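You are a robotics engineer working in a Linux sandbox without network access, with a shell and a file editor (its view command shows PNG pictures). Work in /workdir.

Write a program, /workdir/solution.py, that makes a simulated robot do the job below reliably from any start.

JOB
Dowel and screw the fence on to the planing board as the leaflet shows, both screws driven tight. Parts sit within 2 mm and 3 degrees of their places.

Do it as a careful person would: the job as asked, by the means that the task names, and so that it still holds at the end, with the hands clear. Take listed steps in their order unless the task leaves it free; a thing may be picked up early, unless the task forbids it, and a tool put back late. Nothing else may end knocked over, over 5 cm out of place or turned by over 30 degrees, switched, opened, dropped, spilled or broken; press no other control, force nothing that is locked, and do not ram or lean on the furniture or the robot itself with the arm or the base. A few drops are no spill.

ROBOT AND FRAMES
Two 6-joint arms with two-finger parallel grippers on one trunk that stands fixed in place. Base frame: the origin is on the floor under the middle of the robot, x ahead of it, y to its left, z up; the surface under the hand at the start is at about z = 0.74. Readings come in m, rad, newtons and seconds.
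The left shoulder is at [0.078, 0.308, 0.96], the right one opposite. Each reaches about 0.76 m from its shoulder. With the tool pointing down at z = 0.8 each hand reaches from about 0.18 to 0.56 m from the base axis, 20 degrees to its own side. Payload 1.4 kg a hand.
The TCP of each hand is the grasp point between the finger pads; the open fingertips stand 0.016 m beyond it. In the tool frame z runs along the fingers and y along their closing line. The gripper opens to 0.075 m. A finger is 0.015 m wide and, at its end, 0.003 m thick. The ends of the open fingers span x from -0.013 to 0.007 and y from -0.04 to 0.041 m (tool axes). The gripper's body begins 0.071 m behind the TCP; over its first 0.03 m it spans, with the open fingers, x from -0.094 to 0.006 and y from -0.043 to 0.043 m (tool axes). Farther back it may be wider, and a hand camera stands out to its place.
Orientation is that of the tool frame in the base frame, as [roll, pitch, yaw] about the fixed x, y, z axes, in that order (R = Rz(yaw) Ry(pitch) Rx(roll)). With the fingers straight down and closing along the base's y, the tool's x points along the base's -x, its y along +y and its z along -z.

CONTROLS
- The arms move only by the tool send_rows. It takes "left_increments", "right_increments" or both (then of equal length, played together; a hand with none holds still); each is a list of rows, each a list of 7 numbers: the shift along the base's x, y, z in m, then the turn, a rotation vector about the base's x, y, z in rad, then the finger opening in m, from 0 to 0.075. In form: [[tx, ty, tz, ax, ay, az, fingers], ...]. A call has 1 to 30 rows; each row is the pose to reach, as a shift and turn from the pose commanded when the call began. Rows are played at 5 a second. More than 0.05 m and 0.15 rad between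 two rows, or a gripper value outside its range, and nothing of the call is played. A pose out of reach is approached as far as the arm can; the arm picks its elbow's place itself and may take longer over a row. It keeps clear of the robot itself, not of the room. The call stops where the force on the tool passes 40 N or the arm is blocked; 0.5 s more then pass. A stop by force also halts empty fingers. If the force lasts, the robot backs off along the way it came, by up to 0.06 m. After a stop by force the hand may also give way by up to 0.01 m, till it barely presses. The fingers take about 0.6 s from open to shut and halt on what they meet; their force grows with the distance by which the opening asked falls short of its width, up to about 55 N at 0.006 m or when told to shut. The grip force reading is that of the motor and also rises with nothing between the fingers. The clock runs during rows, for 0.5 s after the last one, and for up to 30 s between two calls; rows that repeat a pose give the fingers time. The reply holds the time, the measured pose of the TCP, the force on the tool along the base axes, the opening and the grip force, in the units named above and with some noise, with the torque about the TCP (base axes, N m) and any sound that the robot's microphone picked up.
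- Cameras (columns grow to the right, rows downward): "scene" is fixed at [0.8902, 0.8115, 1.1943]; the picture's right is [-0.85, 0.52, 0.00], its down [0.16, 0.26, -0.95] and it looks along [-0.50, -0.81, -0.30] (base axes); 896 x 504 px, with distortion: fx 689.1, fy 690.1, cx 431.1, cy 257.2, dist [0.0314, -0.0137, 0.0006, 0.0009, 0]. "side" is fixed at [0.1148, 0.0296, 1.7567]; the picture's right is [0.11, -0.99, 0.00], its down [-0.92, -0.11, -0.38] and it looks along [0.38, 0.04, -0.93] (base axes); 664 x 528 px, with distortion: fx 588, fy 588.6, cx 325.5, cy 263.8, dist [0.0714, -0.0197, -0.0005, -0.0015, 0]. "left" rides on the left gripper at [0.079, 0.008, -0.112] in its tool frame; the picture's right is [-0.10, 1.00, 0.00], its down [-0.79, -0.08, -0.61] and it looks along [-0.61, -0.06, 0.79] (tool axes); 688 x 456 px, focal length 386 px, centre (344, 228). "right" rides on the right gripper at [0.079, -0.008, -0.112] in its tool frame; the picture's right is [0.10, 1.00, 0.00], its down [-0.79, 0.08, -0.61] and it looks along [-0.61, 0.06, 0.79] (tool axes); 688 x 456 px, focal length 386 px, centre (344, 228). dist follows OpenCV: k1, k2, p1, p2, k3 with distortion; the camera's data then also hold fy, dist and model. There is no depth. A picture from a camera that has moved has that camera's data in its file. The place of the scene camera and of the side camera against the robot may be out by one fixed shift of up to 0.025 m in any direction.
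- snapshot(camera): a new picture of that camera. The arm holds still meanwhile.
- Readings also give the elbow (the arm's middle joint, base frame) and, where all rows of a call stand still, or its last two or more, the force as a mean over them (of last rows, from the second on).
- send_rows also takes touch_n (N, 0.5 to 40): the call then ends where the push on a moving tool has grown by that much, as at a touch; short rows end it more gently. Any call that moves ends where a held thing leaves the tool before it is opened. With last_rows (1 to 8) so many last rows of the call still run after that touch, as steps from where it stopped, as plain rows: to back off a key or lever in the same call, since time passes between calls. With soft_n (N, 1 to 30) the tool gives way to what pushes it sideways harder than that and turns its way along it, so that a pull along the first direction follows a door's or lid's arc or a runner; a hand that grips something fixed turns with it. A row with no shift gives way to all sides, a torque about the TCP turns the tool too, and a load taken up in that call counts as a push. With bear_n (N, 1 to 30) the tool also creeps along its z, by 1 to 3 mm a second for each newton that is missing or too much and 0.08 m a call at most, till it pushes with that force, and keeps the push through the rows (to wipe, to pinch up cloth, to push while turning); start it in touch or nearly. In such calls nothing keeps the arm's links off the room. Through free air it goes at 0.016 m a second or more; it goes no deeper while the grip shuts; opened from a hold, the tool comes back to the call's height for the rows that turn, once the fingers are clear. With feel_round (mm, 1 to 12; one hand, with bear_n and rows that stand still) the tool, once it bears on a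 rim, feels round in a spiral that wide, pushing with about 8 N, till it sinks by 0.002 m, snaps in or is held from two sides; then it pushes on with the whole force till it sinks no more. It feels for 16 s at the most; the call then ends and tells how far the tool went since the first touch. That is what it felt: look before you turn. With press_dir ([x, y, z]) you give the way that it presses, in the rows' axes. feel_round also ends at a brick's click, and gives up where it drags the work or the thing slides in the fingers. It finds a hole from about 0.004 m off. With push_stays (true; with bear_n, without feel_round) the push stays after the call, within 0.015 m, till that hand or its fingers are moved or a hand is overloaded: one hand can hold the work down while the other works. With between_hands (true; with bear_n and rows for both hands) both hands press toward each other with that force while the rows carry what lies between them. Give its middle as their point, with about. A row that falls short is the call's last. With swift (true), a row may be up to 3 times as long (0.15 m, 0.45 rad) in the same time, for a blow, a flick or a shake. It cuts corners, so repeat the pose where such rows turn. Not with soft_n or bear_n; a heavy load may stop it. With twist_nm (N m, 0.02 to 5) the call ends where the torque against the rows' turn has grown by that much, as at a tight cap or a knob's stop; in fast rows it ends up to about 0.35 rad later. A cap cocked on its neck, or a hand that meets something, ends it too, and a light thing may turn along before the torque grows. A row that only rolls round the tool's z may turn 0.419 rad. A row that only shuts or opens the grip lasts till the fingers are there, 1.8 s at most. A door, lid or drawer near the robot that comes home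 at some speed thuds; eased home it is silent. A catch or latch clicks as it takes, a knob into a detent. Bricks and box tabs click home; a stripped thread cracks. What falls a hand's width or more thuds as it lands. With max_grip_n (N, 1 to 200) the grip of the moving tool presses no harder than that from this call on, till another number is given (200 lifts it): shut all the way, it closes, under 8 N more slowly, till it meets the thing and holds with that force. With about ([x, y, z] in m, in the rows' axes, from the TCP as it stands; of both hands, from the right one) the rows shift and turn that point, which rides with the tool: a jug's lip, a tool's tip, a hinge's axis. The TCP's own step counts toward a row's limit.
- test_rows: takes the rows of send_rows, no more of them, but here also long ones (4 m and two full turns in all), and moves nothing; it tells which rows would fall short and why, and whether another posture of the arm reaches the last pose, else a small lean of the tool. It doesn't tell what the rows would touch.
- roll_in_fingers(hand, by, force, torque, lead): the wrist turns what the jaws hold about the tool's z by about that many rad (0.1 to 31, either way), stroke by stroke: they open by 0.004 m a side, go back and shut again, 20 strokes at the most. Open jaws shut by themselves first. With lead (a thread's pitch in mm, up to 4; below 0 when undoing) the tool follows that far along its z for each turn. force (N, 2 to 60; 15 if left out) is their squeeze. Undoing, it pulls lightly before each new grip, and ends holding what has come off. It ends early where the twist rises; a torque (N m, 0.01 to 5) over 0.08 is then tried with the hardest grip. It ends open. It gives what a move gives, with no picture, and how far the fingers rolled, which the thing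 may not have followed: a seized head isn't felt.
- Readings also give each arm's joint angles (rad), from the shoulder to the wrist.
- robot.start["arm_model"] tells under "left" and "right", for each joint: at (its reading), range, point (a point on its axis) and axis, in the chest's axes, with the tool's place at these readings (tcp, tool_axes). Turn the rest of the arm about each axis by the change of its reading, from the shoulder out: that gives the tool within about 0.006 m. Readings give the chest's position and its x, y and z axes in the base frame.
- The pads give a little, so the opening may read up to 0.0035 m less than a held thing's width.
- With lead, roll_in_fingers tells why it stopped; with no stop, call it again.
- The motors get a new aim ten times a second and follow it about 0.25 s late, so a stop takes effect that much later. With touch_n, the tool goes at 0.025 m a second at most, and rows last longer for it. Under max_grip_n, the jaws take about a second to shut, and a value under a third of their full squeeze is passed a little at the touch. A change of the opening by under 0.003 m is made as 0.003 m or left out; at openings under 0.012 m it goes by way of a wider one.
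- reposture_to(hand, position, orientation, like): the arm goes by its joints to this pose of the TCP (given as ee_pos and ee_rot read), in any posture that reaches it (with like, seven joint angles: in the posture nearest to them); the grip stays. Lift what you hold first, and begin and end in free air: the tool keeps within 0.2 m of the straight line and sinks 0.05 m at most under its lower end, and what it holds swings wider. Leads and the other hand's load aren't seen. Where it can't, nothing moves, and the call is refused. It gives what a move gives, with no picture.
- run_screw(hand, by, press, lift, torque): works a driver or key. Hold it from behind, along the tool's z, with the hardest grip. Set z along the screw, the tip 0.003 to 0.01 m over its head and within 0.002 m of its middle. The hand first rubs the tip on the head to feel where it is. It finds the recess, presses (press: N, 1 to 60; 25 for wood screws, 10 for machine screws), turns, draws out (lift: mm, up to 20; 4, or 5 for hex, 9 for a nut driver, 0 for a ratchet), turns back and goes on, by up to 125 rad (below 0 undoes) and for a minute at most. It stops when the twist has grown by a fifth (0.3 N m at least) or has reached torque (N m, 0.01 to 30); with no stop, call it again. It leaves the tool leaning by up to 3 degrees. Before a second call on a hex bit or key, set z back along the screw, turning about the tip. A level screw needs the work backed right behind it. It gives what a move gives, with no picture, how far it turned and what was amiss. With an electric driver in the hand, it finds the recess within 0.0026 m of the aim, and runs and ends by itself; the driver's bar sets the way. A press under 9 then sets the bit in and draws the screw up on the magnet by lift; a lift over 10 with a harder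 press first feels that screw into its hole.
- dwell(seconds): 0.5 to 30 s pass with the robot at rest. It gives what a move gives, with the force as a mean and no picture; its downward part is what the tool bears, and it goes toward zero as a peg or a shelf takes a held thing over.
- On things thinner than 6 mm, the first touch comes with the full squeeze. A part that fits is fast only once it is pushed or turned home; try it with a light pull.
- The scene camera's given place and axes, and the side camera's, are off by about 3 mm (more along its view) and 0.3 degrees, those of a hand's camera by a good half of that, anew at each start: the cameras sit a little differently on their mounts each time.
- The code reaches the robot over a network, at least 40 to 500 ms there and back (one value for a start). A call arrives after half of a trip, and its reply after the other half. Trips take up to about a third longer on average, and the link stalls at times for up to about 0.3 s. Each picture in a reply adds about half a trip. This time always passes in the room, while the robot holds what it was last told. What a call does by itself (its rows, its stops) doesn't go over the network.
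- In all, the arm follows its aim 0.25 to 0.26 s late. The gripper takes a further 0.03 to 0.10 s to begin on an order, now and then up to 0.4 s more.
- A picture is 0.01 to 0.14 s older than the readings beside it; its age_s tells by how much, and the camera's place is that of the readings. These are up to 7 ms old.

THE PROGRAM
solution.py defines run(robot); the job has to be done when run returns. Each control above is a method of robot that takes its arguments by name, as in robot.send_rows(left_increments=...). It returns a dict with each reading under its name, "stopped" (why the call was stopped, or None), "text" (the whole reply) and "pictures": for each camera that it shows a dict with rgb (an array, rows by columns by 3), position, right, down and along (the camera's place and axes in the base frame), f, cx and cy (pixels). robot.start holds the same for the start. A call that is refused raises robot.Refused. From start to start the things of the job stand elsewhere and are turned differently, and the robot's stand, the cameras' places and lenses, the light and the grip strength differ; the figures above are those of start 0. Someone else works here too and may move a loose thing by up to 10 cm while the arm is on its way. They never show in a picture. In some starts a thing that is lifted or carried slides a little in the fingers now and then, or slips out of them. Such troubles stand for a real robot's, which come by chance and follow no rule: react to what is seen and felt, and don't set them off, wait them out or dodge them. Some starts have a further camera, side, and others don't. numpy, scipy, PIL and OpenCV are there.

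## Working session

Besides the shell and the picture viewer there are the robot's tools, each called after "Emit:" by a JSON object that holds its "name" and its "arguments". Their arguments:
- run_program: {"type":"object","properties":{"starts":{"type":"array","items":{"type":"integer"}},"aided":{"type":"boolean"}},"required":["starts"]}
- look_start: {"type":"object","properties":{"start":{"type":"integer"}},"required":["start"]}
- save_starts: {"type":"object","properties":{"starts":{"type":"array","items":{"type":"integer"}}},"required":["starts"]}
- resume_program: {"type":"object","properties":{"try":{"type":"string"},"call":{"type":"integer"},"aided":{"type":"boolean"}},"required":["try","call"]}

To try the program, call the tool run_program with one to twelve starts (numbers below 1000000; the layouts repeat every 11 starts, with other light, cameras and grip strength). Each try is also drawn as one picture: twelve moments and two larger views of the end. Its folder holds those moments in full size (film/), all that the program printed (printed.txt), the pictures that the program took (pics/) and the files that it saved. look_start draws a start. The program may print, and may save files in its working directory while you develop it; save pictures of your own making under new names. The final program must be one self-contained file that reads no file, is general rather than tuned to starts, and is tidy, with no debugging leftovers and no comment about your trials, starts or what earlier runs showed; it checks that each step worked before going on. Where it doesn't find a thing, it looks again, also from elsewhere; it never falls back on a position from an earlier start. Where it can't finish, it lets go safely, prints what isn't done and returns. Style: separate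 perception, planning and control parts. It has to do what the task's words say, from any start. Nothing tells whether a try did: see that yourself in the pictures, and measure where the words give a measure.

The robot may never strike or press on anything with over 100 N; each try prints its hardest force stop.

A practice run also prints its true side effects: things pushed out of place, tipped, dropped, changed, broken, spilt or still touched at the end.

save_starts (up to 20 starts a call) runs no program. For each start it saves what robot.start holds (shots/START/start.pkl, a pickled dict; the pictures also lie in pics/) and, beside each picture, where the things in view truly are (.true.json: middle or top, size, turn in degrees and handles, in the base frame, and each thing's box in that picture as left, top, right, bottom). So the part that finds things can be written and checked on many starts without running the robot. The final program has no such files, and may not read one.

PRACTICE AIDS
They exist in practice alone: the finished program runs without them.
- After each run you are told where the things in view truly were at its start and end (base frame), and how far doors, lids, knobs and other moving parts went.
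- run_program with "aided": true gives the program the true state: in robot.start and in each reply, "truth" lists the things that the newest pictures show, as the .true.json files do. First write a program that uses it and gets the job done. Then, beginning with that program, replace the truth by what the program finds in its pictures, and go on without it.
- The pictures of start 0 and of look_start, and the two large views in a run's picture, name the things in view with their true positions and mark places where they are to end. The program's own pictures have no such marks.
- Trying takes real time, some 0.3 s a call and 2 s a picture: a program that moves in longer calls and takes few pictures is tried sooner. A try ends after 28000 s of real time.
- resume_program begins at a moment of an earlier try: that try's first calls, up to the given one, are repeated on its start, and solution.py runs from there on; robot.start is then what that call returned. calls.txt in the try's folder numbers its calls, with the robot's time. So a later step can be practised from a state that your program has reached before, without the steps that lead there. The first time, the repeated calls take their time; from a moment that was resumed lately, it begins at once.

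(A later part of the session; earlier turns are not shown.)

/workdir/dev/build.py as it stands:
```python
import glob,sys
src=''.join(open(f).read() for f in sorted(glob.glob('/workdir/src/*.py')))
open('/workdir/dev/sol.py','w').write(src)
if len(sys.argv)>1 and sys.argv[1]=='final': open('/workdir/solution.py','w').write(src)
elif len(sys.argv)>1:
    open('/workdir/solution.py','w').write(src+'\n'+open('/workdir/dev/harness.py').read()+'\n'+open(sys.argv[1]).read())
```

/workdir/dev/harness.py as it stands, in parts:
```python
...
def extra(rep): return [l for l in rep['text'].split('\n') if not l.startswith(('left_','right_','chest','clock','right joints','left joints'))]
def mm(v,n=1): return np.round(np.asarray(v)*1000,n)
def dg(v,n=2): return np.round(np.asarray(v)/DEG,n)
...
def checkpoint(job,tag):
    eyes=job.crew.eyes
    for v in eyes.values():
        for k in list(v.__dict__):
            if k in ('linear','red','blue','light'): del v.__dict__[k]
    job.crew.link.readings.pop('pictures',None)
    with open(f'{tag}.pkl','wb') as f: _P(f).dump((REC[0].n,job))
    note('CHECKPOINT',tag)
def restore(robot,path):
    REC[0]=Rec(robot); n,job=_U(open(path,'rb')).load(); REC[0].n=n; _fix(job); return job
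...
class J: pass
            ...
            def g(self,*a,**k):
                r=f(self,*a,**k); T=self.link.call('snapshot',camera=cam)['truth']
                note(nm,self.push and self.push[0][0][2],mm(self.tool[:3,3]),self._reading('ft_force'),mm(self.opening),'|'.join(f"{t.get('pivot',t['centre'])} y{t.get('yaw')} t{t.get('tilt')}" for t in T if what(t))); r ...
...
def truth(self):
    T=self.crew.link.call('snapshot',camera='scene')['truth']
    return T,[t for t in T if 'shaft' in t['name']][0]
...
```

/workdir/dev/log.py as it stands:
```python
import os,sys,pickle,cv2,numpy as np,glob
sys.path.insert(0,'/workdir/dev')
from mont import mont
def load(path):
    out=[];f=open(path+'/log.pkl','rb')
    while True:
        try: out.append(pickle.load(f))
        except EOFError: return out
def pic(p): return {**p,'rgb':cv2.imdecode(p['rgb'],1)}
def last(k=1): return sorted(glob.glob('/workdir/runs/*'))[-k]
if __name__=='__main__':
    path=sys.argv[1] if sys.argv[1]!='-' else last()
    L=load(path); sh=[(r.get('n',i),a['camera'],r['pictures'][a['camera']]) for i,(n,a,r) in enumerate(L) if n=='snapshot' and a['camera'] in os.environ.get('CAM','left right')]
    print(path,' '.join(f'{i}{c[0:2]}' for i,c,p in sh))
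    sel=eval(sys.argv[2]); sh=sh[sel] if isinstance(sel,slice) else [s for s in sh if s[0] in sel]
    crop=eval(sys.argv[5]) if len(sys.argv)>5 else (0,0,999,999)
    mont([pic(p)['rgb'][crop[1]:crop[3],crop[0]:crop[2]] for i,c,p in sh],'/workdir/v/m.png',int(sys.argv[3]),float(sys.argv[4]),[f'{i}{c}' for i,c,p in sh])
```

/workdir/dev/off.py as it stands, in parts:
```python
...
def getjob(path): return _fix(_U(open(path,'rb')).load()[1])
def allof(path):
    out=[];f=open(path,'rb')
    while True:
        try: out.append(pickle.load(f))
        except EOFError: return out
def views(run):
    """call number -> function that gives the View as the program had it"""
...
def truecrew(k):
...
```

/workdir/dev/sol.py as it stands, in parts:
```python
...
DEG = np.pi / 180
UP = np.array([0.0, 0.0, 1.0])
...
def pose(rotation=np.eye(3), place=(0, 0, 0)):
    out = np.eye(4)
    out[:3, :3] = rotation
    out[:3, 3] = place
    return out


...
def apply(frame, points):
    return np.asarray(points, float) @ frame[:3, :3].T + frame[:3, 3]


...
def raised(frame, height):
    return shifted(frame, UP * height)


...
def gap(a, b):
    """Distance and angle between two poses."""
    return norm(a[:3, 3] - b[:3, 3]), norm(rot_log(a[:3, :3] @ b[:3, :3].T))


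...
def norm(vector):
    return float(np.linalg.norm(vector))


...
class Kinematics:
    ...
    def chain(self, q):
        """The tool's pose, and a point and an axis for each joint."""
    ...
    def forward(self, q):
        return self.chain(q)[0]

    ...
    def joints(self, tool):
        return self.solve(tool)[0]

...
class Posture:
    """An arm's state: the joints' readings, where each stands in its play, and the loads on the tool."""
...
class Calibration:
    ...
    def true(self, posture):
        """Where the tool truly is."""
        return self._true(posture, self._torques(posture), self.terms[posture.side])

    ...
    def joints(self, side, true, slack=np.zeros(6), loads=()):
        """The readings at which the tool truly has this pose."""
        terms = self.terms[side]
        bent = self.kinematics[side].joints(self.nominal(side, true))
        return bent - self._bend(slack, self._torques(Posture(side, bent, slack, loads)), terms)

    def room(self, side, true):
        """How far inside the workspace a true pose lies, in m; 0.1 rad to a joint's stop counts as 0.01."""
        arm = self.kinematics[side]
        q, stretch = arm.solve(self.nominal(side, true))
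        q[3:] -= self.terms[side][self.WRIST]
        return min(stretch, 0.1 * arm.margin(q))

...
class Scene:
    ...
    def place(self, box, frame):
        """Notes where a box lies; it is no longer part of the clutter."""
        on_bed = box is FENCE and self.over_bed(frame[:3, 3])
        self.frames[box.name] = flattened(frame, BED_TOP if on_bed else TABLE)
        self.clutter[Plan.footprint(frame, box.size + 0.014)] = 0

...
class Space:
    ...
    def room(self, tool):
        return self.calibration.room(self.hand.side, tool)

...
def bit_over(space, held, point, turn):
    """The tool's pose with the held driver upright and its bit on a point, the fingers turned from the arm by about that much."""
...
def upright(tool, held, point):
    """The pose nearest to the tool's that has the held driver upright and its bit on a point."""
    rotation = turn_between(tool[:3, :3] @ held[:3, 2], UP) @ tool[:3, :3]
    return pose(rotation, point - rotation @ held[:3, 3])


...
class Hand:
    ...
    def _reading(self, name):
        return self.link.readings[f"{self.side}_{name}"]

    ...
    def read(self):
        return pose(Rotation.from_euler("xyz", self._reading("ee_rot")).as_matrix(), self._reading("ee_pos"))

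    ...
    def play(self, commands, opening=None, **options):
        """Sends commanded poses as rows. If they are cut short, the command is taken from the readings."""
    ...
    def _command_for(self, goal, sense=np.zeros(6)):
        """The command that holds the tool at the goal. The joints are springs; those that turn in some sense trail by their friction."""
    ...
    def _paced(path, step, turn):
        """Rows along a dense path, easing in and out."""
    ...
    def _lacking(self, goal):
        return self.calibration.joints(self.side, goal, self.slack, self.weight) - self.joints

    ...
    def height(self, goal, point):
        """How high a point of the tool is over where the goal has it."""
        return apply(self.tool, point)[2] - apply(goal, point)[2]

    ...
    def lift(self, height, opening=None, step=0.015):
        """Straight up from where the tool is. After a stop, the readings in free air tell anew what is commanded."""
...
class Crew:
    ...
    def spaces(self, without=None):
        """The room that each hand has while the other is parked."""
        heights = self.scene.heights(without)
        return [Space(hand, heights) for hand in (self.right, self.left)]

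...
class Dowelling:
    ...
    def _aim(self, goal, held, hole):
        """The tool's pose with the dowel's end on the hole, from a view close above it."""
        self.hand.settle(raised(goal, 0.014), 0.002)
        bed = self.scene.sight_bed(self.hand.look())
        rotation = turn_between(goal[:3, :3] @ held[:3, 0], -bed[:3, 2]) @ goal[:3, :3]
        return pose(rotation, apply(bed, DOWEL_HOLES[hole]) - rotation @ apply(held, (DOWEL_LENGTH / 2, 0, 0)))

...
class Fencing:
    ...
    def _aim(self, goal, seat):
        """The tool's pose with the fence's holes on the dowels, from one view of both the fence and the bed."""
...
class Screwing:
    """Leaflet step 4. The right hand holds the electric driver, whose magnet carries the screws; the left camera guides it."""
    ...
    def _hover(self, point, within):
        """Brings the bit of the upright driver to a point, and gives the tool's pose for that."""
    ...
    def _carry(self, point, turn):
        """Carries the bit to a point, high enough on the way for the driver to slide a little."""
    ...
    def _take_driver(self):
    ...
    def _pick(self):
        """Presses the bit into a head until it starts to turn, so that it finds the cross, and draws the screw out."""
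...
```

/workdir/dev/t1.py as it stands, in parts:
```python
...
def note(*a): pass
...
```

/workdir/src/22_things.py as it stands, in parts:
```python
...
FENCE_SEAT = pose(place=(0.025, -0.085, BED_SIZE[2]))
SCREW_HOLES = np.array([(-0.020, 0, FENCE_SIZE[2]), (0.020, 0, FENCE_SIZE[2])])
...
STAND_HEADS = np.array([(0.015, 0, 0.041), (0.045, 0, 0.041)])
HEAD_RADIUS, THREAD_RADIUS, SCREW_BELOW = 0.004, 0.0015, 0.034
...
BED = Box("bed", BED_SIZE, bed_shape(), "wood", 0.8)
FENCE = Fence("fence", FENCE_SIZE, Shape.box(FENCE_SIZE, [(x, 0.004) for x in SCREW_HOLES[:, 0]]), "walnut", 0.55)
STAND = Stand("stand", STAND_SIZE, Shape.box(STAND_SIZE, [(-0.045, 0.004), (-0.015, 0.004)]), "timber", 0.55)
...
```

```bash
cd /workdir; cat dev/fr.py; cat > dev/t2.py <<'E'
exec(open('/workdir/dev/off.py').read())
def dump(run,a,b,ck):
    job=getjob(f'/workdir/runs/{run}_start0/{ck}.pkl'); h=job.crew.right; cal=job.crew.calibration
    L=load(f'/workdir/runs/{run}_start0'); D={d['n']:d for d in allof(f'/workdir/runs/{run}_start0/views.pkl') if d['side']=='right'}
    held=None
    for n,args,r in L:
        if r['n'] in D: held=D[r['n']]['held']
        if a<=r['n']<=b and n=='send_rows':
            rd=pose(Rotation.from_euler('xyz',r['right_ee_rot']).as_matrix(),r['right_ee_pos'])
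            T=cal.true(Posture('right',h.arm.joints(rd),np.zeros(6),[(-UP*3.2,np.zeros(3))]))@held
            rows=np.array(args.get('right_increments',[[0]*7]))
            print(r['n'],len(rows),mm(rows[-1,:3]),dg(rows[-1,3:6]),'tip',mm(T[:3,3]),'F',r['right_ft_force'],r['right_moment'],[l for l in extra(r) if 'so far' not in l])
dump('043',441,455,'driven0'); print(); dump('043',563,576,'driven0'); print(); dump('042',440,452,'driven0'); print(); dump('042',530,541,'driven0')
print([(r['n'],l) for n,a,r in load('/workdir/runs/043_start0') for l in extra(r) if 'heard' in l])
E
python3 dev/t2.py | sed 's/  */ /g'
```

```text
exec(open('/workdir/dev/off.py').read())
def rd(R,s): return pose(Rotation.from_euler('xyz',R[s+'_ee_rot']).as_matrix(),R[s+'_ee_pos'])
def moves(run,state=None):
    L=load(run); out=[]
    if state: c=getjob(state).crew; H={h.side:h for h in (c.left,c.right)}; kin={s:H[s].arm for s in H}; cmd={s:H[s].command for s in H}; R=dict(c.link.readings)
    else: R=dict(L[0][2]); kin={s:Kinematics(R['arm_model'][s],R['chest position']) for s in ('left','right')}; cmd={s:rd(R,s) for s in kin}
    for n,a,r in L[1:]:
        if n!='send_rows': continue
        s='left' if 'left_increments' in a else 'right'; rows=np.array(a[s+'_increments']); k=kin[s]
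        q0=k.joints(rd(R,s)); c0=k.joints(cmd[s]); C=np.array([k.joints(moved(cmd[s],x[:6])) for x in rows]); cmd[s]=moved(cmd[s],rows[-1,:6]); R.update(r)
        if r['stopped']: cmd[s]=rd(R,s); continue
        out.append(dict(n=r.get('n'),s=s,q0=q0,c0=c0,C=C,q=k.joints(rd(R,s)),F=np.array(R[s+'_ft_force']),tau=k.weight_torques(q0)))
    return out
442 2 [-4.2 0.5 -1.8] [-0.3 -0.59 0.15] tip [ 458. -262.4 824.6] F [1.5, -1.1, -2.7] [-0.02, 0.06, 0.01] []
443 1 [-0.1 1.7 0.7] [-0.17 -0.12 0.29] tip [ 459.2 -263. 825.9] F [1.2, 0.3, -5.2] [0.03, 0.03, -0.03] []
446 2 [ -0.2 0.4 -13.7] [ 0.49 1.28 -0.17] tip [ 457.3 -261.3 818. ] F [0.7, -0.5, -2.8] [-0.04, 0.03, 0.0] []
447 1 [ 0.1 0.3 -5.7] [-0.13 0.05 0.05] tip [ 462.8 -259.9 816.3] F [-0.6, 0.0, -1.4] [-0.05, -0.03, -0.01] []
448 2 [-2.4 -0.3 -1.7] [-0.22 0.72 -0.04] tip [ 457.8 -259.6 812.1] F [-4.4, 2.8, -4.3] [0.07, -0.06, -0.05] []
449 2 [ 2.2 -1.4 -7.3] [-0.42 -0.9 0.2 ] tip [ 457.3 -261.6 801.3] F [1.5, -1.2, -3.9] [0.0, -0.01, 0.0] []
450 2 [0. 2.2 9.4] [ 0.35 -0.78 0.22] tip [ 457.3 -260.6 807. ] F [-2.5, 1.8, -5.5] [0.0, 0.0, 0.0] []
451 2 [ -0.1 -0.5 -13.9] [ 0.34 1.2 -0.5 ] tip [ 457.3 -260.9 799.7] F [0.6, -0.5, -3.2] [-0.01, 0.05, 0.02] []
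452 1 [ 0.8 -1.2 -4.6] [-0.31 -0.7 0.28] tip [ 458.6 -262.1 793.6] F [1.2, 0.0, -2.9] [0.01, 0.08, -0.02] []
454 6 [ -3.5 -4.3 -11. ] [-1.9 1.57 -0.15] tip [ 453.7 -268.6 786. ] F [0.2, -1.1, -2.2] [-0.04, 0.0, 0.0] []

564 2 [-6.8 -2.7 -0.5] [-0.09 -0.96 -0.39] tip [ 495.2 -258.5 823.8] F [1.3, -1.1, -2.5] [0.01, 0.03, 0.02] []
565 1 [-0.5 0.1 0.8] [ 0.1 -0.04 -0.08] tip [ 496.8 -259. 825.6] F [4.3, -2.1, -2.0] [0.0, 0.07, -0.01] []
566 1 [ 0.2 0.7 -2.3] [0.28 1.01 0.03] tip [ 493.4 -257.6 826.3] F [3.5, -1.7, -2.6] [-0.04, 0.01, 0.03] []
567 1 [ 2.2 0.5 -0.8] [-0.56 -0.66 0.21] tip [ 495.8 -257.4 826. ] F [-0.4, 0.5, -4.1] [-0.01, -0.01, 0.0] []
570 2 [ -2.3 1.4 -11.6] [ 0.37 0.89 -0.08] tip [ 494.4 -257.3 816. ] F [5.0, -2.5, -1.7] [-0.01, 0.05, 0.01] []
571 1 [ 0.6 0. -4.4] [-0. -0.55 0.33] tip [ 495. -256.2 812.4] F [-0.3, -0.2, -3.2] [-0.02, -0.01, -0.02] []
572 2 [-0.3 -0.7 -5.7] [-0.26 0.48 -0.55] tip [ 494.7 -255.7 805.8] F [4.1, -1.0, -2.1] [0.07, 0.03, 0.03] []
573 2 [ 0.7 0.5 -8.4] [-0.12 -0.36 0.49] tip [ 495.4 -256.1 800.8] F [0.1, -0.3, -3.2] [0.02, 0.01, -0.01] []
574 1 [ 0.1 -0.2 -4.6] [-0. 0.01 0.02] tip [ 494.8 -255.8 795.5] F [-0.3, 0.0, -2.4] [-0.05, 0.01, -0.03] []
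576 6 [ -3.9 -3.2 -10.6] [-1.68 1.82 -0.4 ] tip [ 494.9 -256.4 794.8] F [0.2, -1.4, 0.5] [0.02, -0.01, 0.01] []

440 2 [-2.4 -0.4 -5.7] [-0.07 -0.04 0.05] tip [ 457.5 -261.1 825.9] F [0.4, -0.8, -1.5] [-0.03, 0.02, -0.01] []
441 1 [0. 0. 0.] [-0.08 -0.15 -0.01] tip [ 457.5 -261.1 825.9] F [0.7, -1.2, -3.2] [0.02, 0.02, -0.01] []
442 1 [0. 0.1 0. ] [-0.08 -0.15 -0. ] tip [ 457. -261.5 824.4] F [0.4, -1.2, -2.8] [0.01, 0.0, -0.03] []
443 1 [ 1.5 0.6 -0.7] [ 0.3 -0.05 0.51] tip [ 457.8 -262.1 825.7] F [-4.5, 2.2, -4.7] [-0.04, 0.04, -0.04] []
444 1 [-1. -0.5 1.4] [-0.35 -0.08 -0.46] tip [ 459.8 -261. 826.4] F [1.5, -1.1, -3.6] [0.01, 0.04, -0.03] []
447 2 [ 0.5 -0.5 -14.8] [0.04 0.54 0.13] tip [ 458.3 -261.7 814.2] F [0.5, -0.1, -2.7] [0.01, 0.03, 0.03] []
448 2 [ 0.8 -2.8 -6.5] [ 0.37 -0.57 -0.16] tip [ 459.7 -264. 808.7] F [0.8, -0.1, -2.7] [0.02, 0.03, -0.02] []
449 2 [-0.5 3.6 -8.9] [-0.27 0.18 0.55] tip [ 458.7 -261.4 799. ] F [2.8, -1.1, -2.1] [-0.04, 0.08, 0.02] []
450 1 [-0.4 -0.4 -3.7] [-0.01 0.43 -0.44] tip [ 457.8 -261.6 796.8] F [0.7, 0.2, -2.8] [0.01, 0.03, 0.05] []

530 2 [-5.5 5.9 -6.2] [0.18 0.72 0.32] tip [ 496.6 -257.6 823. ] F [-2.3, 1.0, -2.9] [0.0, -0.05, 0.0] []
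531 1 [-0.2 0.1 0.6] [-0.23 -0.06 -0.03] tip [ 496.8 -257.7 823.3] F [0.6, 0.1, -3.7] [-0.01, 0.03, 0.02] []
532 1 [-0.2 0.6 3.7] [ 0.04 -0.09 0.05] tip [ 495.5 -256.8 826.3] F [-0.1, -0.6, -5.1] [0.03, -0.06, 0.02] []
533 1 [ 0.3 0.1 -2.2] [ 0.22 -0.2 -0.03] tip [ 496.4 -256.2 826. ] F [0.1, -0.1, -3.1] [0.01, -0.01, 0.01] []
536 2 [ 0.7 -1.4 -10.5] [-0.34 -0.41 0.11] tip [ 498. -257.1 817.6] F [0.7, -0.8, -3.1] [0.01, 0.07, 0.03] []
537 2 [ 0.7 -1.5 -14. ] [-0.08 0.59 -0.07] tip [ 499. -258.4 808.8] F [-0.3, -0.2, -2.5] [0.0, 0.04, -0.01] []
538 2 [-0.5 0.3 -5.8] [ 0.46 0.25 -0.37] tip [ 497.2 -258.4 800.6] F [3.9, -1.4, -1.6] [-0.1, 0.05, 0.03] []
539 2 [ 0.2 -1.2 -7.8] [-0.31 0.36 -0.15] tip [ 497.8 -258. 795.7] F [1.3, -0.3, -2.2] [-0.02, -0.03, 0.02] []
[(602, 'heard: click')]
```

```bash
cd /workdir; cat > dev/e19.py <<'E'
def approach(h,goal,point,n,hold):
    q=h.calibration.joints(h.side,goal,h.slack,h.weight); qa=h.calibration.joints(h.side,raised(goal,.012),h.slack,h.weight)
    s=np.sign(q-qa); back=s*np.maximum(np.abs(q-qa),1*DEG)
    note('dq',dg(q-qa)); h.trim=np.zeros(6)
    for k in range(n):
        end=h._command_for(goal,s); qe=h.arm.joints(end)
        h.play([h.arm.forward(qe-back*x) for x in (.5,1.15,1.15,1.15,.8,.45,.2,.06,0)+(0,)*hold])
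        e=h._lacking(goal); t=apply(h.tool,point)-apply(goal,point)
        if k in (0,n-1): h.play([h.command]*3); t2=apply(h.tool,point)-apply(goal,point)
        else: t2=t
        note('  appr',k,mm(t),mm(t2-t),dg(e))
        if k<n-2: h.trim=h.trim+e
    out=[]
    for d in (.002,.004,.006,.008,.012,.02,.028):
        h.play(h._paced([h.command,h._command_for(raised(goal,-d),s)],.004,.08)+[])
        out.append(mm(apply(h.tool,point)-apply(raised(goal,-d),point)))
    note('  sink',*out)
@guarded
def run(robot):
    job=restore(robot,'/workdir/runs/037_start0/fence.pkl'); crew=job.crew; scene=crew.scene; hand=crew.right; left=crew.left
    scene.place(FENCE,scene[BED]@FENCE_SEAT); hand.adrift=True; hand.lift(.01)
    job.S=S=Screwing(crew); S._take_driver()
    for p,turn,hold in ((apply(scene[FENCE],SCREW_HOLES[0])+UP*.046,70,0),(apply(scene[FENCE],SCREW_HOLES[1])+UP*.046,70,1),(apply(scene[STAND],STAND_HEADS[0])+UP*.04,0,0),(S.holster[:3,3]+UP*.105,7,1)):
        S._carry(p,turn*DEG)
        approach(hand,upright(hand.tool,hand.held,p),S.bit,5,hold); hand.lift(.03)
E
python3 dev/build.py dev/e19.py
```

```text
(no output)
```

Emit:
{"name": "resume_program", "arguments": {"try": "037_start0", "call": 379}}

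```text
start 0: the program ran to its end; ended at 806 s after 99 calls; force stops 0; side effects: planing tools power is still touched; picture: runs/044_start0/film.png
truly, at the start (base frame, m): rebated birch bed middle [0.449, -0.182, 0.752], turned 95.0 degrees; walnut fence middle [0.638, 0.02, 0.751], turned -179.0 degrees; wooden dowel middle [0.609, -0.084, 0.744], turned 139.0 degrees; wooden dowel middle [0.605, 0.083, 0.744], turned 42.0 degrees; wood screw middle [0.443, 0.083, 0.763], turned 11.0 degrees; wood screw middle [0.473, 0.088, 0.763], turned 11.0 degrees; walnut peg middle [0.405, 0.321, 0.765], turned 90.0 degrees; walnut peg middle [0.405, 0.289, 0.765], turned 90.0 degrees; walnut peg middle [0.405, 0.257, 0.765], turned 90.0 degrees; peg block middle [0.405, 0.273, 0.751], turned -90.0 degrees; electric cross screwdriver middle [0.567, -0.371, 0.899], turned 0.0 degrees; walnut peg middle [0.405, 0.225, 0.765], turned 90.0 degrees; way bar (green end pushed in: it drives in; red: o middle [0.567, -0.376, 0.848], slid to 0.005 (shut -0.005, open 0.005); electric cross screwdriver shaft middle [0.567, -0.37, 0.795], turned to 0.0 degrees (shut 0.0, open 360.0); cross screwdriver middle [0.651, -0.37, 0.841], turned 0.0 degrees; tool block middle [0.61, -0.37, 0.775], turned 0.0 degrees
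truly, at the end (base frame, m): rebated birch bed middle [0.448, -0.181, 0.752], turned 96.0 degrees; walnut fence middle [0.481, -0.264, 0.775], turned -174.0 degrees; wood screw middle [0.443, 0.083, 0.763], turned 11.0 degrees; wood screw middle [0.473, 0.088, 0.763], turned 11.0 degrees; electric cross screwdriver middle [0.569, -0.371, 1.008], turned 0.0 degrees; way bar (green end pushed in: it drives in; red: o middle [0.569, -0.376, 0.958], slid to 0.005 (shut -0.005, open 0.005); electric cross screwdriver shaft middle [0.57, -0.371, 0.904], turned to 0.8 degrees (shut 0.0, open 360.0); cross screwdriver middle [0.651, -0.37, 0.841], turned 0.0 degrees; tool block middle [0.61, -0.37, 0.775], turned 0.0 degrees; walnut peg middle [0.405, 0.321, 0.765], turned 90.0 degrees; walnut peg middle [0.405, 0.289, 0.765], turned 90.0 degrees; walnut peg middle [0.405, 0.257, 0.765], turned 90.0 degrees; peg block middle [0.405, 0.273, 0.751], turned -90.0 degrees; walnut peg middle [0.405, 0.225, 0.765], turned 90.0 degrees; tenoned rail middle [0.585, 0.297, 0.756], turned -91.0 degrees; planing board leaflet middle [0.857, -0.189, 0.873], turned -93.0 degrees
truly, parts that move: way bar (green end pushed in: it drives in; red: o slides from -5 (shut) to 5 (open) mm: 5 at the start, 5 to 5 on the way, 5 at the end; electric cross screwdriver shaft turns from 0 (shut) to 360 (open) degrees: 0 at the start, 0 to 0.8 on the way, 0.8 at the end
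```

```bash
cd /workdir; W=200 dev/n
```

```text
396 in hand [2.4 0.6 5.8] [1.5 -0.6 154.8]
401 dq [-0.01 0.19 2.46 -2.64 0 -0.02]
403 appr 0 [-0.4 1.3 0.4] [-0 0 -0.1] [0.07 -0.31 0.38 -0.53 -0.34 0.22]
404 appr 1 [-0.4 -1.8 0.4] [0 0 0] [-0.09 -0.18 0.59 -0.58 0.5 0.09]
405 appr 2 [-0.6 0.8 0.2] [0 0 0] [-0.09 -0.07 0.14 -0.32 -0.02 0.2]
406 appr 3 [0.4 1.2 -1.2] [0 0 0] [0.01 0.25 -0.78 1.09 -0.26 -0.63]
408 appr 4 [1.5 0.7 -0.2] [-0.1 -0.2 -0.1] [0.07 0.43 -0.83 1.25 -0.28 -0.58]
415 sink [1.9 0.4 -1.2] [3.5 -0.4 0.4] [1.3 0.1 -0.6] [1.5 0.5 -0.8] [2.8 -0 -0.3] [1.6 -0.7 -0.9] [1.8 -0.9 -0.9]
423 dq [-0.01 0 2.72 -2.71 0 -0.01]
425 appr 0 [-0.5 0.2 1.1] [0 0 0] [-0.05 -0.35 0.83 -0.88 0.04 0.2]
426 appr 1 [1 -0.1 -0.7] [0 0 0] [0 -0.06 -0.07 0.29 -0 -0.05]
427 appr 2 [-0.5 0.8 -1.8] [0 0 0] [0.13 -0.28 -0.12 -0.1 -0.37 0.37]
428 appr 3 [-1.1 -0.1 2.2] [0 0 0] [-0.13 0.28 0.19 -0.3 0.28 -0.25]
430 appr 4 [-0.6 -0.8 1.3] [0 0 0] [-0.13 0.35 -0.08 0.18 0.42 -0.5]
437 sink [0.7 -1.2 1.8] [0.1 -1 1.8] [-0.3 -0.9 1.2] [-1.1 -0.7 -0] [1.7 -1 2.3] [1.5 -2.2 2.3] [1.5 -1.9 2.9]
439 in hand [1.4 -0.1 8] [0.9 -0.7 160.1]
441 in hand [0.1 -0.5 5.1] [0.6 -0.2 162.8]
443 dq [0.02 0.51 2.08 -2.58 -0.01 0.01]
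445 appr 0 [1 1.7 1.8] [0 -0 -0.1] [0.04 0.02 0.16 0.15 -0.26 0.11]
446 appr 1 [-0.6 -1.3 -1.9] [0 0 0] [-0.05 -0.05 -0.2 0.04 0.19 0.05]
447 appr 2 [1.1 1.7 1.4] [0 0 0] [0.02 -0.25 0.61 -0.24 0.09 -0.28]
448 appr 3 [-1.4 -0.7 -0.9] [0 0 0] [0.09 0.25 -0.54 0.3 -0.22 -0.1]
450 appr 4 [-0.4 0.4 0.6] [-0.1 -0.1 -0.1] [-0.01 0.12 -0.07 0.06 -0.13 0.07]
457 sink [-1.2 -0.1 0.4] [-1.7 -0.6 0.4] [-1.5 -0.4 -0.5] [-1.3 -0.2 -0.9] [-0.8 0.2 0.3] [-2 -0.2 -0.2] [-1.8 -0.1 0.3]
461 in hand [-0.9 -0.3 1.7] [-0.2 0.1 163]
463 dq [-0.01 0.28 2.39 -2.67 0.01 -0]
465 appr 0 [1.6 -0.2 1] [-0 0.7 -0.7] [0.13 -0.12 0.24 0.08 -0.3 0.03]
466 appr 1 [-1 0.9 -1] [0 0 0] [-0.05 0.12 -0.32 0.14 -0.05 -0]
467 appr 2 [0.4 0.3 2] [0 0 0] [-0.13 0.04 0.38 -0.36 0.18 -0]
468 appr 3 [-0.5 0.1 -2.3] [0 0 0] [0 -0.06 -0.38 0.37 0.01 0]
470 appr 4 [0 -0 -1.7] [-0.1 -0 0.1] [0 -0.16 -0.12 0.21 0.01 0]
477 sink [-0.1 0 -0.8] [-0.7 0.1 -1.4] [-1.2 0.1 -1.1] [-0.8 -0.3 -1.3] [-1.1 -0.2 -1.6] [-0.4 -1.6 -0.2] [0.2 -1.7 -0.7]
```

```bash
cd /workdir; cat > dev/e20.py <<'E'
def tell(S,tag,goal):
    hand=S.hand; T,sh=truth(S)
    sc=min([t for t in T if 'wood screw' in t['name']],key=lambda t:norm(np.subtract(t['centre'],sh['pivot'])))
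    fe=[t for t in T if 'fence' in t['name']][0]; a=fe['yaw']*DEG; hole=min((np.array(fe['centre'])+s*np.array([.02*np.cos(a),.02*np.sin(a),0])+UP*.011 for s in (1,-1)),key=lambda p:p[0])
    p,c=np.array(sh['pivot']),np.array(sc['centre'])
    note(tag,mm(apply(hand.tool,S.bit)-apply(goal,S.bit)),'F',hand._reading('ft_force')[2],hand._reading('moment')[:2],'| bit',mm(p-hole-UP*.031,0),'| mid',mm(c-hole-UP*.0155,0),sc['tilt'])
    return sc['tilt']
@guarded
def run(robot):
    job=restore(robot,'/workdir/runs/037_start0/fence.pkl'); crew=job.crew; scene=crew.scene; hand=crew.right; left=crew.left
    scene.place(FENCE,scene[BED]@FENCE_SEAT); hand.adrift=True; hand.lift(.01)
    job.S=S=Screwing(crew); S._take_driver(); S._pick()
    S._carry(apply(scene[FENCE],SCREW_HOLES[0])+UP*.046,70*DEG); mouth,_=S._aim(FENCE,SCREW_HOLES[0]); job.mouth=mouth; checkpoint(job,'aimed')
    for off in ((0,0),(-2,0),(2,0),(0,2),(0,-2),(-3,0),(3,0),(0,3),(0,-3),(-2.2,2.2),(-4,0),(4,0),(6,0)):
        goal=raised(S._hover(mouth+np.r_[off,0]/1000+UP*(SCREW_BELOW+.001),.0007),-.001); tell(S,f'OFF {off}',goal)
        s=np.clip(hand._lacking(raised(goal,-.012))/(.3*DEG),-1,1)
        for d in (.001,.003,.005,.007,.009):
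            hand.play([hand._command_for(raised(goal,-d),s)]); t=tell(S,f'   {d}',goal)
            if t>25: return
            if hand.height(goal,S.bit)>-d+.003 or t>7: break
        hand.lift(.012)
E
python3 dev/build.py dev/e20.py
```

```text
(no output)
```

Emit:
{"name": "resume_program", "arguments": {"try": "037_start0", "call": 379, "aided": true}}

```text
start 0: the program ran to its end; ended at 754 s after 91 calls; force stops 0; side effects: planing tools power is still touched; picture: runs/045_start0/film.png
truly, at the start (base frame, m): rebated birch bed middle [0.449, -0.182, 0.752], turned 95.0 degrees; walnut fence middle [0.638, 0.02, 0.751], turned -179.0 degrees; wooden dowel middle [0.609, -0.084, 0.744], turned 139.0 degrees; wooden dowel middle [0.605, 0.083, 0.744], turned 42.0 degrees; wood screw middle [0.443, 0.083, 0.763], turned 11.0 degrees; wood screw middle [0.473, 0.088, 0.763], turned 11.0 degrees; walnut peg middle [0.405, 0.321, 0.765], turned 90.0 degrees; walnut peg middle [0.405, 0.289, 0.765], turned 90.0 degrees; walnut peg middle [0.405, 0.257, 0.765], turned 90.0 degrees; peg block middle [0.405, 0.273, 0.751], turned -90.0 degrees; electric cross screwdriver middle [0.567, -0.371, 0.899], turned 0.0 degrees; walnut peg middle [0.405, 0.225, 0.765], turned 90.0 degrees; way bar (green end pushed in: it drives in; red: o middle [0.567, -0.376, 0.848], slid to 0.005 (shut -0.005, open 0.005); electric cross screwdriver shaft middle [0.567, -0.37, 0.795], turned to 0.0 degrees (shut 0.0, open 360.0); cross screwdriver middle [0.651, -0.37, 0.841], turned 0.0 degrees; tool block middle [0.61, -0.37, 0.775], turned 0.0 degrees
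truly, at the end (base frame, m): rebated birch bed middle [0.448, -0.181, 0.752], turned 96.0 degrees; walnut fence middle [0.481, -0.264, 0.775], turned -174.0 degrees; wood screw middle [0.475, -0.259, 0.789], turned -78.0 degrees; wood screw middle [0.471, 0.086, 0.763], turned 10.0 degrees; electric cross screwdriver middle [0.462, -0.264, 0.969], turned 76.0 degrees; way bar (green end pushed in: it drives in; red: o middle [0.467, -0.265, 0.919], slid to 0.005 (shut -0.005, open 0.005); electric cross screwdriver shaft middle [0.463, -0.264, 0.866], turned to -432.0 degrees (shut 0.0, open 360.0); cross screwdriver middle [0.651, -0.37, 0.841], turned 0.0 degrees; tool block middle [0.61, -0.37, 0.775], turned 0.0 degrees; screw stand middle [0.427, 0.078, 0.756], turned 10.0 degrees; slotted stile middle [0.525, 0.16, 0.756], turned 1.0 degrees; walnut peg middle [0.405, 0.225, 0.765], turned 90.0 degrees; planing board leaflet middle [0.857, -0.189, 0.873], turned -93.0 degrees; walnut peg middle [0.405, 0.257, 0.765], turned 90.0 degrees
truly, parts that move: way bar (green end pushed in: it drives in; red: o slides from -5 (shut) to 5 (open) mm: 5 at the start, 5 to 5 on the way, 5 at the end; electric cross screwdriver shaft turns from 0 (shut) to 360 (open) degrees: 0 at the start, -432 to 0 on the way, -432 at the end
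```

```bash
cd /workdir; W=200 dev/n | grep -v -e 'in hand' -e shaft -e outlook
```

```text
405 aim [-2.6 -1.4]
408 above [0.3 0.5 4.8] [0.1 0.1 0.1] F -2.7 [0.03, 0.06, -0.03] | sh [444 83 785] [0.0, 0.0] -0.1 | sc [443 83 763] 11.0 2
410 down [0.2 0.4 0] [-0.1 -0.2 0.1] F -1.8 [-0.03, 0.05, 0.03] | sh [444 83 781] [0.0, 0.0] -0.1 | sc [444 83 763] 20.0 1
412 2 [0 0.7 0.6] [-0.1 -0.1 0.1] F -1.0 [-0.01, 0.04, -0.01] | sh [443 83 780] [0.0, 0.01] -0.1 | sc [443 83 763] 14.0 2
414 4 [-0.3 0.4 0.7] [-0 -0.1 0.1] F 0.0 [-0.01, -0.04, -0.02] | sh [443 83 780] [0.0, 0.01] -0.1 | sc [443 83 763] -12.0 2
416 6 [-1.7 -1 -1.2] [-0.4 0.2 0.3] F 1.4 [0.06, -0.08, 0.03] | sh [440 81 778] [0.01, 0.02] -43.3 | sc [441 81 763] -85.0 3
418 7 [0.4 1.2 -0.1] [-0.1 -0 0.2] F 4.2 [-0.07, 0.15, 0.0] | sh [441 82 778] [0.0, 0.01] -266.6 | sc [441 81 763] 52.0 3
428 up [0 0 0] [0 0 0] F -3.3 [0.02, 0.0, 0.0] | sh [442 84 829] [0.0, 0.0] -432.0 | sc [442 83 813] -118.0 0
428 screw on bit 0.77
436 screw on bit 0.72
438 screw on bit 0.74
438 aim [-2.7 -0.8]
438 CHECKPOINT aimed
448 OFF (0, 0) [-0.1 1.5 1.1] F -2.4 [-0.01, 0.0] | bit [-0 2 4] | mid [-0 2 4] 0
450 0.001 [-0 -0.5 -2.8] F -2.7 [-0.01, 0.0] | bit [-0 1 -0] | mid [-0 1 1] 0
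452 0.003 [0.1 -0.5 -3] F -2.8 [0.04, 0.04] | bit [-0 1 -0] | mid [-0 1 -0] 0
454 0.005 [-0.1 -0.5 -5.7] F -2.5 [0.01, 0.0] | bit [-0 1 -3] | mid [-0 1 -3] 0
456 0.007 [0.1 -0.5 -7.2] F -2.9 [0.0, 0.04] | bit [1 1 -4] | mid [1 0 -4] 0
458 0.009 [1 -0.8 -9.5] F -2.4 [0.01, 0.04] | bit [1 0 -6] | mid [1 0 -6] 1
462 OFF (-2, 0) [-0.3 0 1.3] F -2.4 [0.05, 0.04] | bit [-2 1 4] | mid [-2 1 4] 0
464 0.001 [-0.9 0 -2.4] F -3.5 [0.01, -0.03] | bit [-3 1 1] | mid [-3 1 1] 0
466 0.003 [0.4 -0.3 -2.3] F -0.8 [0.01, 0.07] | bit [-2 1 -0] | mid [-2 1 1] 2
468 0.005 [1.2 -0 -2.6] F -1.1 [-0.07, 0.07] | bit [-0 1 -0] | mid [-1 1 1] 4
470 0.007 [4.9 1.6 -3.5] F -2.3 [0.05, 0.05] | bit [3 2 -1] | mid [14 7 -12] 86
```

```bash
cd /workdir; cat > dev/t3.py <<'E'
exec(open('/workdir/dev/off.py').read())
job=getjob('/workdir/runs/045_start0/aimed.pkl'); held=job.crew.right.held; print(held)
for k in (0,2,6,10):
    crew=truecrew(k); S=crew.scene; h=crew.right; S.place(FENCE,S[BED]@FENCE_SEAT); S.driver_home=False
    sp=crew.spaces()[0]; p=apply(S[FENCE],SCREW_HOLES[0]); print(k,mm(p,0))
    for turn in (-70,-35,0,35,55,70,80,90,100):
        try: tool=bit_over(sp,held,p+UP*.01,turn*DEG)
        except Trouble: continue
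        q=h.arm.joints(tool); T,pts,ax=h.arm.chain(q); tip=apply(T,held[:3,3]); Jm=np.cross(ax,tip-pts).T
        C=Jm@np.diag(1/h.STIFFNESS)@Jm.T; dq=Jm[2]*30/h.STIFFNESS; g=gap(h.arm.forward(q-dq),T)
        noise=np.sqrt((Jm[:2]**2).sum(0))*np.array([.1,.15,.2,.25,.2,.2])*DEG
        print('  ',dg(sp.turn(tool),0),'q',dg(q,0),'Cz mm/N',mm(C[:,2],2),'ratio',round(norm(C[:2,2])/C[2,2],2),'lead30',mm(g[0],0),dg(g[1],0),'noise',mm(norm(noise),2),'room',mm(sp.room(tool),0))
E
python3 dev/t3.py | sed 's/  */ /g'
```

```text
[[-0.4694 0.0013 -0.883 0.1337]
 [-0.0008 1. 0.0019 0. ]
 [ 0.883 0.0016 -0.4694 0.0694]
 [ 0. 0. 0. 1. ]]
0 [ 461. -266. 786.]
 -69.0 q [ 23. 24. 94. 57. -62. 85.] Cz mm/N [ 3.41 -2.17 4.02] ratio 1.01 lead30 126.0 26.0 noise 2.48 room 46.0
 -35.0 q [ 18. 1. 129. -2. -41. 28.] Cz mm/N [6.84 0.83 5.75] ratio 1.2 lead30 191.0 41.0 noise 2.43 room 80.0
 0.0 q [ 5. -6. 139. -15. 0. -0.] Cz mm/N [8.68 0.72 7.54] ratio 1.16 lead30 243.0 50.0 noise 2.39 room 63.0
 35.0 q [ -9. 2. 129. -2. 42. -28.] Cz mm/N [6.78 0.35 5.68] ratio 1.2 lead30 189.0 41.0 noise 2.43 room 80.0
 55.0 q [-12. 12. 112. 26. 57. -56.] Cz mm/N [4.67 1.64 4.47] ratio 1.11 lead30 146.0 32.0 noise 2.48 room 54.0
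 70.0 q [-13. 25. 93. 59. 62. -86.] Cz mm/N [2.88 2.74 3.99] ratio 0.99 lead30 125.0 26.0 noise 2.48 room 45.0
 75.0 q [-13. 30. 86. 71. 62. -97.] Cz mm/N [2.22 2.87 3.87] ratio 0.94 lead30 120.0 23.0 noise 2.46 room 30.0
 75.0 q [-13. 30. 86. 71. 62. -97.] Cz mm/N [2.22 2.87 3.87] ratio 0.94 lead30 120.0 23.0 noise 2.46 room 30.0
 75.0 q [-13. 30. 86. 71. 62. -97.] Cz mm/N [2.22 2.87 3.87] ratio 0.94 lead30 120.0 23.0 noise 2.46 room 30.0
2 [ 506. -197. 786.]
 -68.0 q [ 29. 33. 81. 54. -61. 77.] Cz mm/N [ 4.08 -1.42 4.73] ratio 0.91 lead30 145.0 29.0 noise 2.47 room 47.0
 -33.0 q [ 24. 12. 118. -4. -38. 24.] Cz mm/N [7.05 1.83 6.59] ratio 1.11 lead30 211.0 44.0 noise 2.44 room 88.0
 2.0 q [ 12. 6. 127. -15. 3. -1.] Cz mm/N [8.6 1.94 8.09] ratio 1.09 lead30 254.0 51.0 noise 2.42 room 84.0
 37.0 q [ 1. 13. 116. 0. 42. -28.] Cz mm/N [6.71 1.51 6.26] ratio 1.1 lead30 201.0 42.0 noise 2.44 room 81.0
 57.0 q [ -2. 24. 97. 29. 57. -55.] Cz mm/N [4.42 2.42 5.09] ratio 0.99 lead30 161.0 34.0 noise 2.47 room 54.0
 72.0 q [ -3. 38. 73. 65. 62. -85.] Cz mm/N [2.44 3.21 4.61] ratio 0.87 lead30 141.0 27.0 noise 2.45 room 40.0
 72.0 q [ -3. 38. 73. 65. 62. -85.] Cz mm/N [2.44 3.21 4.61] ratio 0.87 lead30 141.0 27.0 noise 2.45 room 40.0
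 72.0 q [ -3. 38. 73. 65. 62. -85.] Cz mm/N [2.44 3.21 4.61] ratio 0.87 lead30 141.0 27.0 noise 2.45 room 40.0
 72.0 q [ -3. 38. 73. 65. 62. -85.] Cz mm/N [2.44 3.21 4.61] ratio 0.87 lead30 141.0 27.0 noise 2.45 room 40.0
6 [446. -72. 786.]
 -70.0 q [ 47. 34. 80. 60. -62. 83.] Cz mm/N [ 4.11 -0.44 4.54] ratio 0.91 lead30 139.0 27.0 noise 2.46 room 46.0
 -35.0 q [ 42. 11. 119. -2. -40. 27.] Cz mm/N [5.98 3.69 6.28] ratio 1.12 lead30 202.0 43.0 noise 2.44 room 83.0
 -0.0 q [ 31. 4. 129. -15. -1. 0.] Cz mm/N [7.57 4.49 7.99] ratio 1.1 lead30 252.0 51.0 noise 2.41 room 80.0
 34.0 q [ 19. 10. 119. -2. 40. -26.] Cz mm/N [6.16 3.46 6.32] ratio 1.12 lead30 204.0 43.0 noise 2.44 room 85.0
 54.0 q [ 15. 20. 103. 24. 56. -52.] Cz mm/N [3.81 3.57 5.08] ratio 1.03 lead30 162.0 34.0 noise 2.47 room 56.0
 69.0 q [ 14. 33. 81. 58. 62. -81.] Cz mm/N [1.68 3.81 4.56] ratio 0.91 lead30 140.0 28.0 noise 2.46 room 46.0
 74.0 q [ 14. 38. 72. 71. 62. -91.] Cz mm/N [1.01 3.7 4.42] ratio 0.87 lead30 135.0 25.0 noise 2.44 room 30.0
 74.0 q [ 14. 38. 72. 71. 62. -91.] Cz mm/N [1.01 3.7 4.42] ratio 0.87 lead30 135.0 25.0 noise 2.44 room 30.0
 74.0 q [ 14. 38. 72. 71. 62. -91.] Cz mm/N [1.01 3.7 4.42] ratio 0.87 lead30 135.0 25.0 noise 2.44 room 30.0
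10 [ 450. -275. 786.]
 -68.0 q [ 22. 21. 99. 55. -62. 84.] Cz mm/N [ 3.44 -2.17 3.91] ratio 1.04 lead30 123.0 26.0 noise 2.49 room 46.0
 -33.0 q [ 17. -2. 133. -3. -40. 27.] Cz mm/N [6.89 0.77 5.69] ratio 1.22 lead30 190.0 41.0 noise 2.42 room 74.0
 2.0 q [ 3. -9. 142. -15. 2. -1.] Cz mm/N [8.66 0.49 7.42] ratio 1.17 lead30 241.0 49.0 noise 2.38 room 58.0
 36.0 q [-11. -1. 131. -0. 43. -30.] Cz mm/N [6.61 0.22 5.44] ratio 1.22 lead30 182.0 40.0 noise 2.43 room 77.0
 56.0 q [-14. 11. 114. 29. 58. -59.] Cz mm/N [4.5 1.66 4.28] ratio 1.12 lead30 140.0 31.0 noise 2.48 room 52.0
 71.0 q [-15. 24. 95. 62. 62. -90.] Cz mm/N [2.72 2.72 3.82] ratio 1.01 lead30 120.0 25.0 noise 2.48 room 45.0
 71.0 q [-15. 24. 95. 62. 62. -90.] Cz mm/N [2.72 2.72 3.82] ratio 1.01 lead30 120.0 25.0 noise 2.48 room 45.0
 71.0 q [-15. 24. 95. 62. 62. -90.] Cz mm/N [2.72 2.72 3.82] ratio 1.01 lead30 120.0 25.0 noise 2.48 room 45.0
 71.0 q [-15. 24. 95. 62. 62. -90.] Cz mm/N [2.72 2.72 3.82] ratio 1.01 lead30 120.0 25.0 noise 2.48 room 45.0
```

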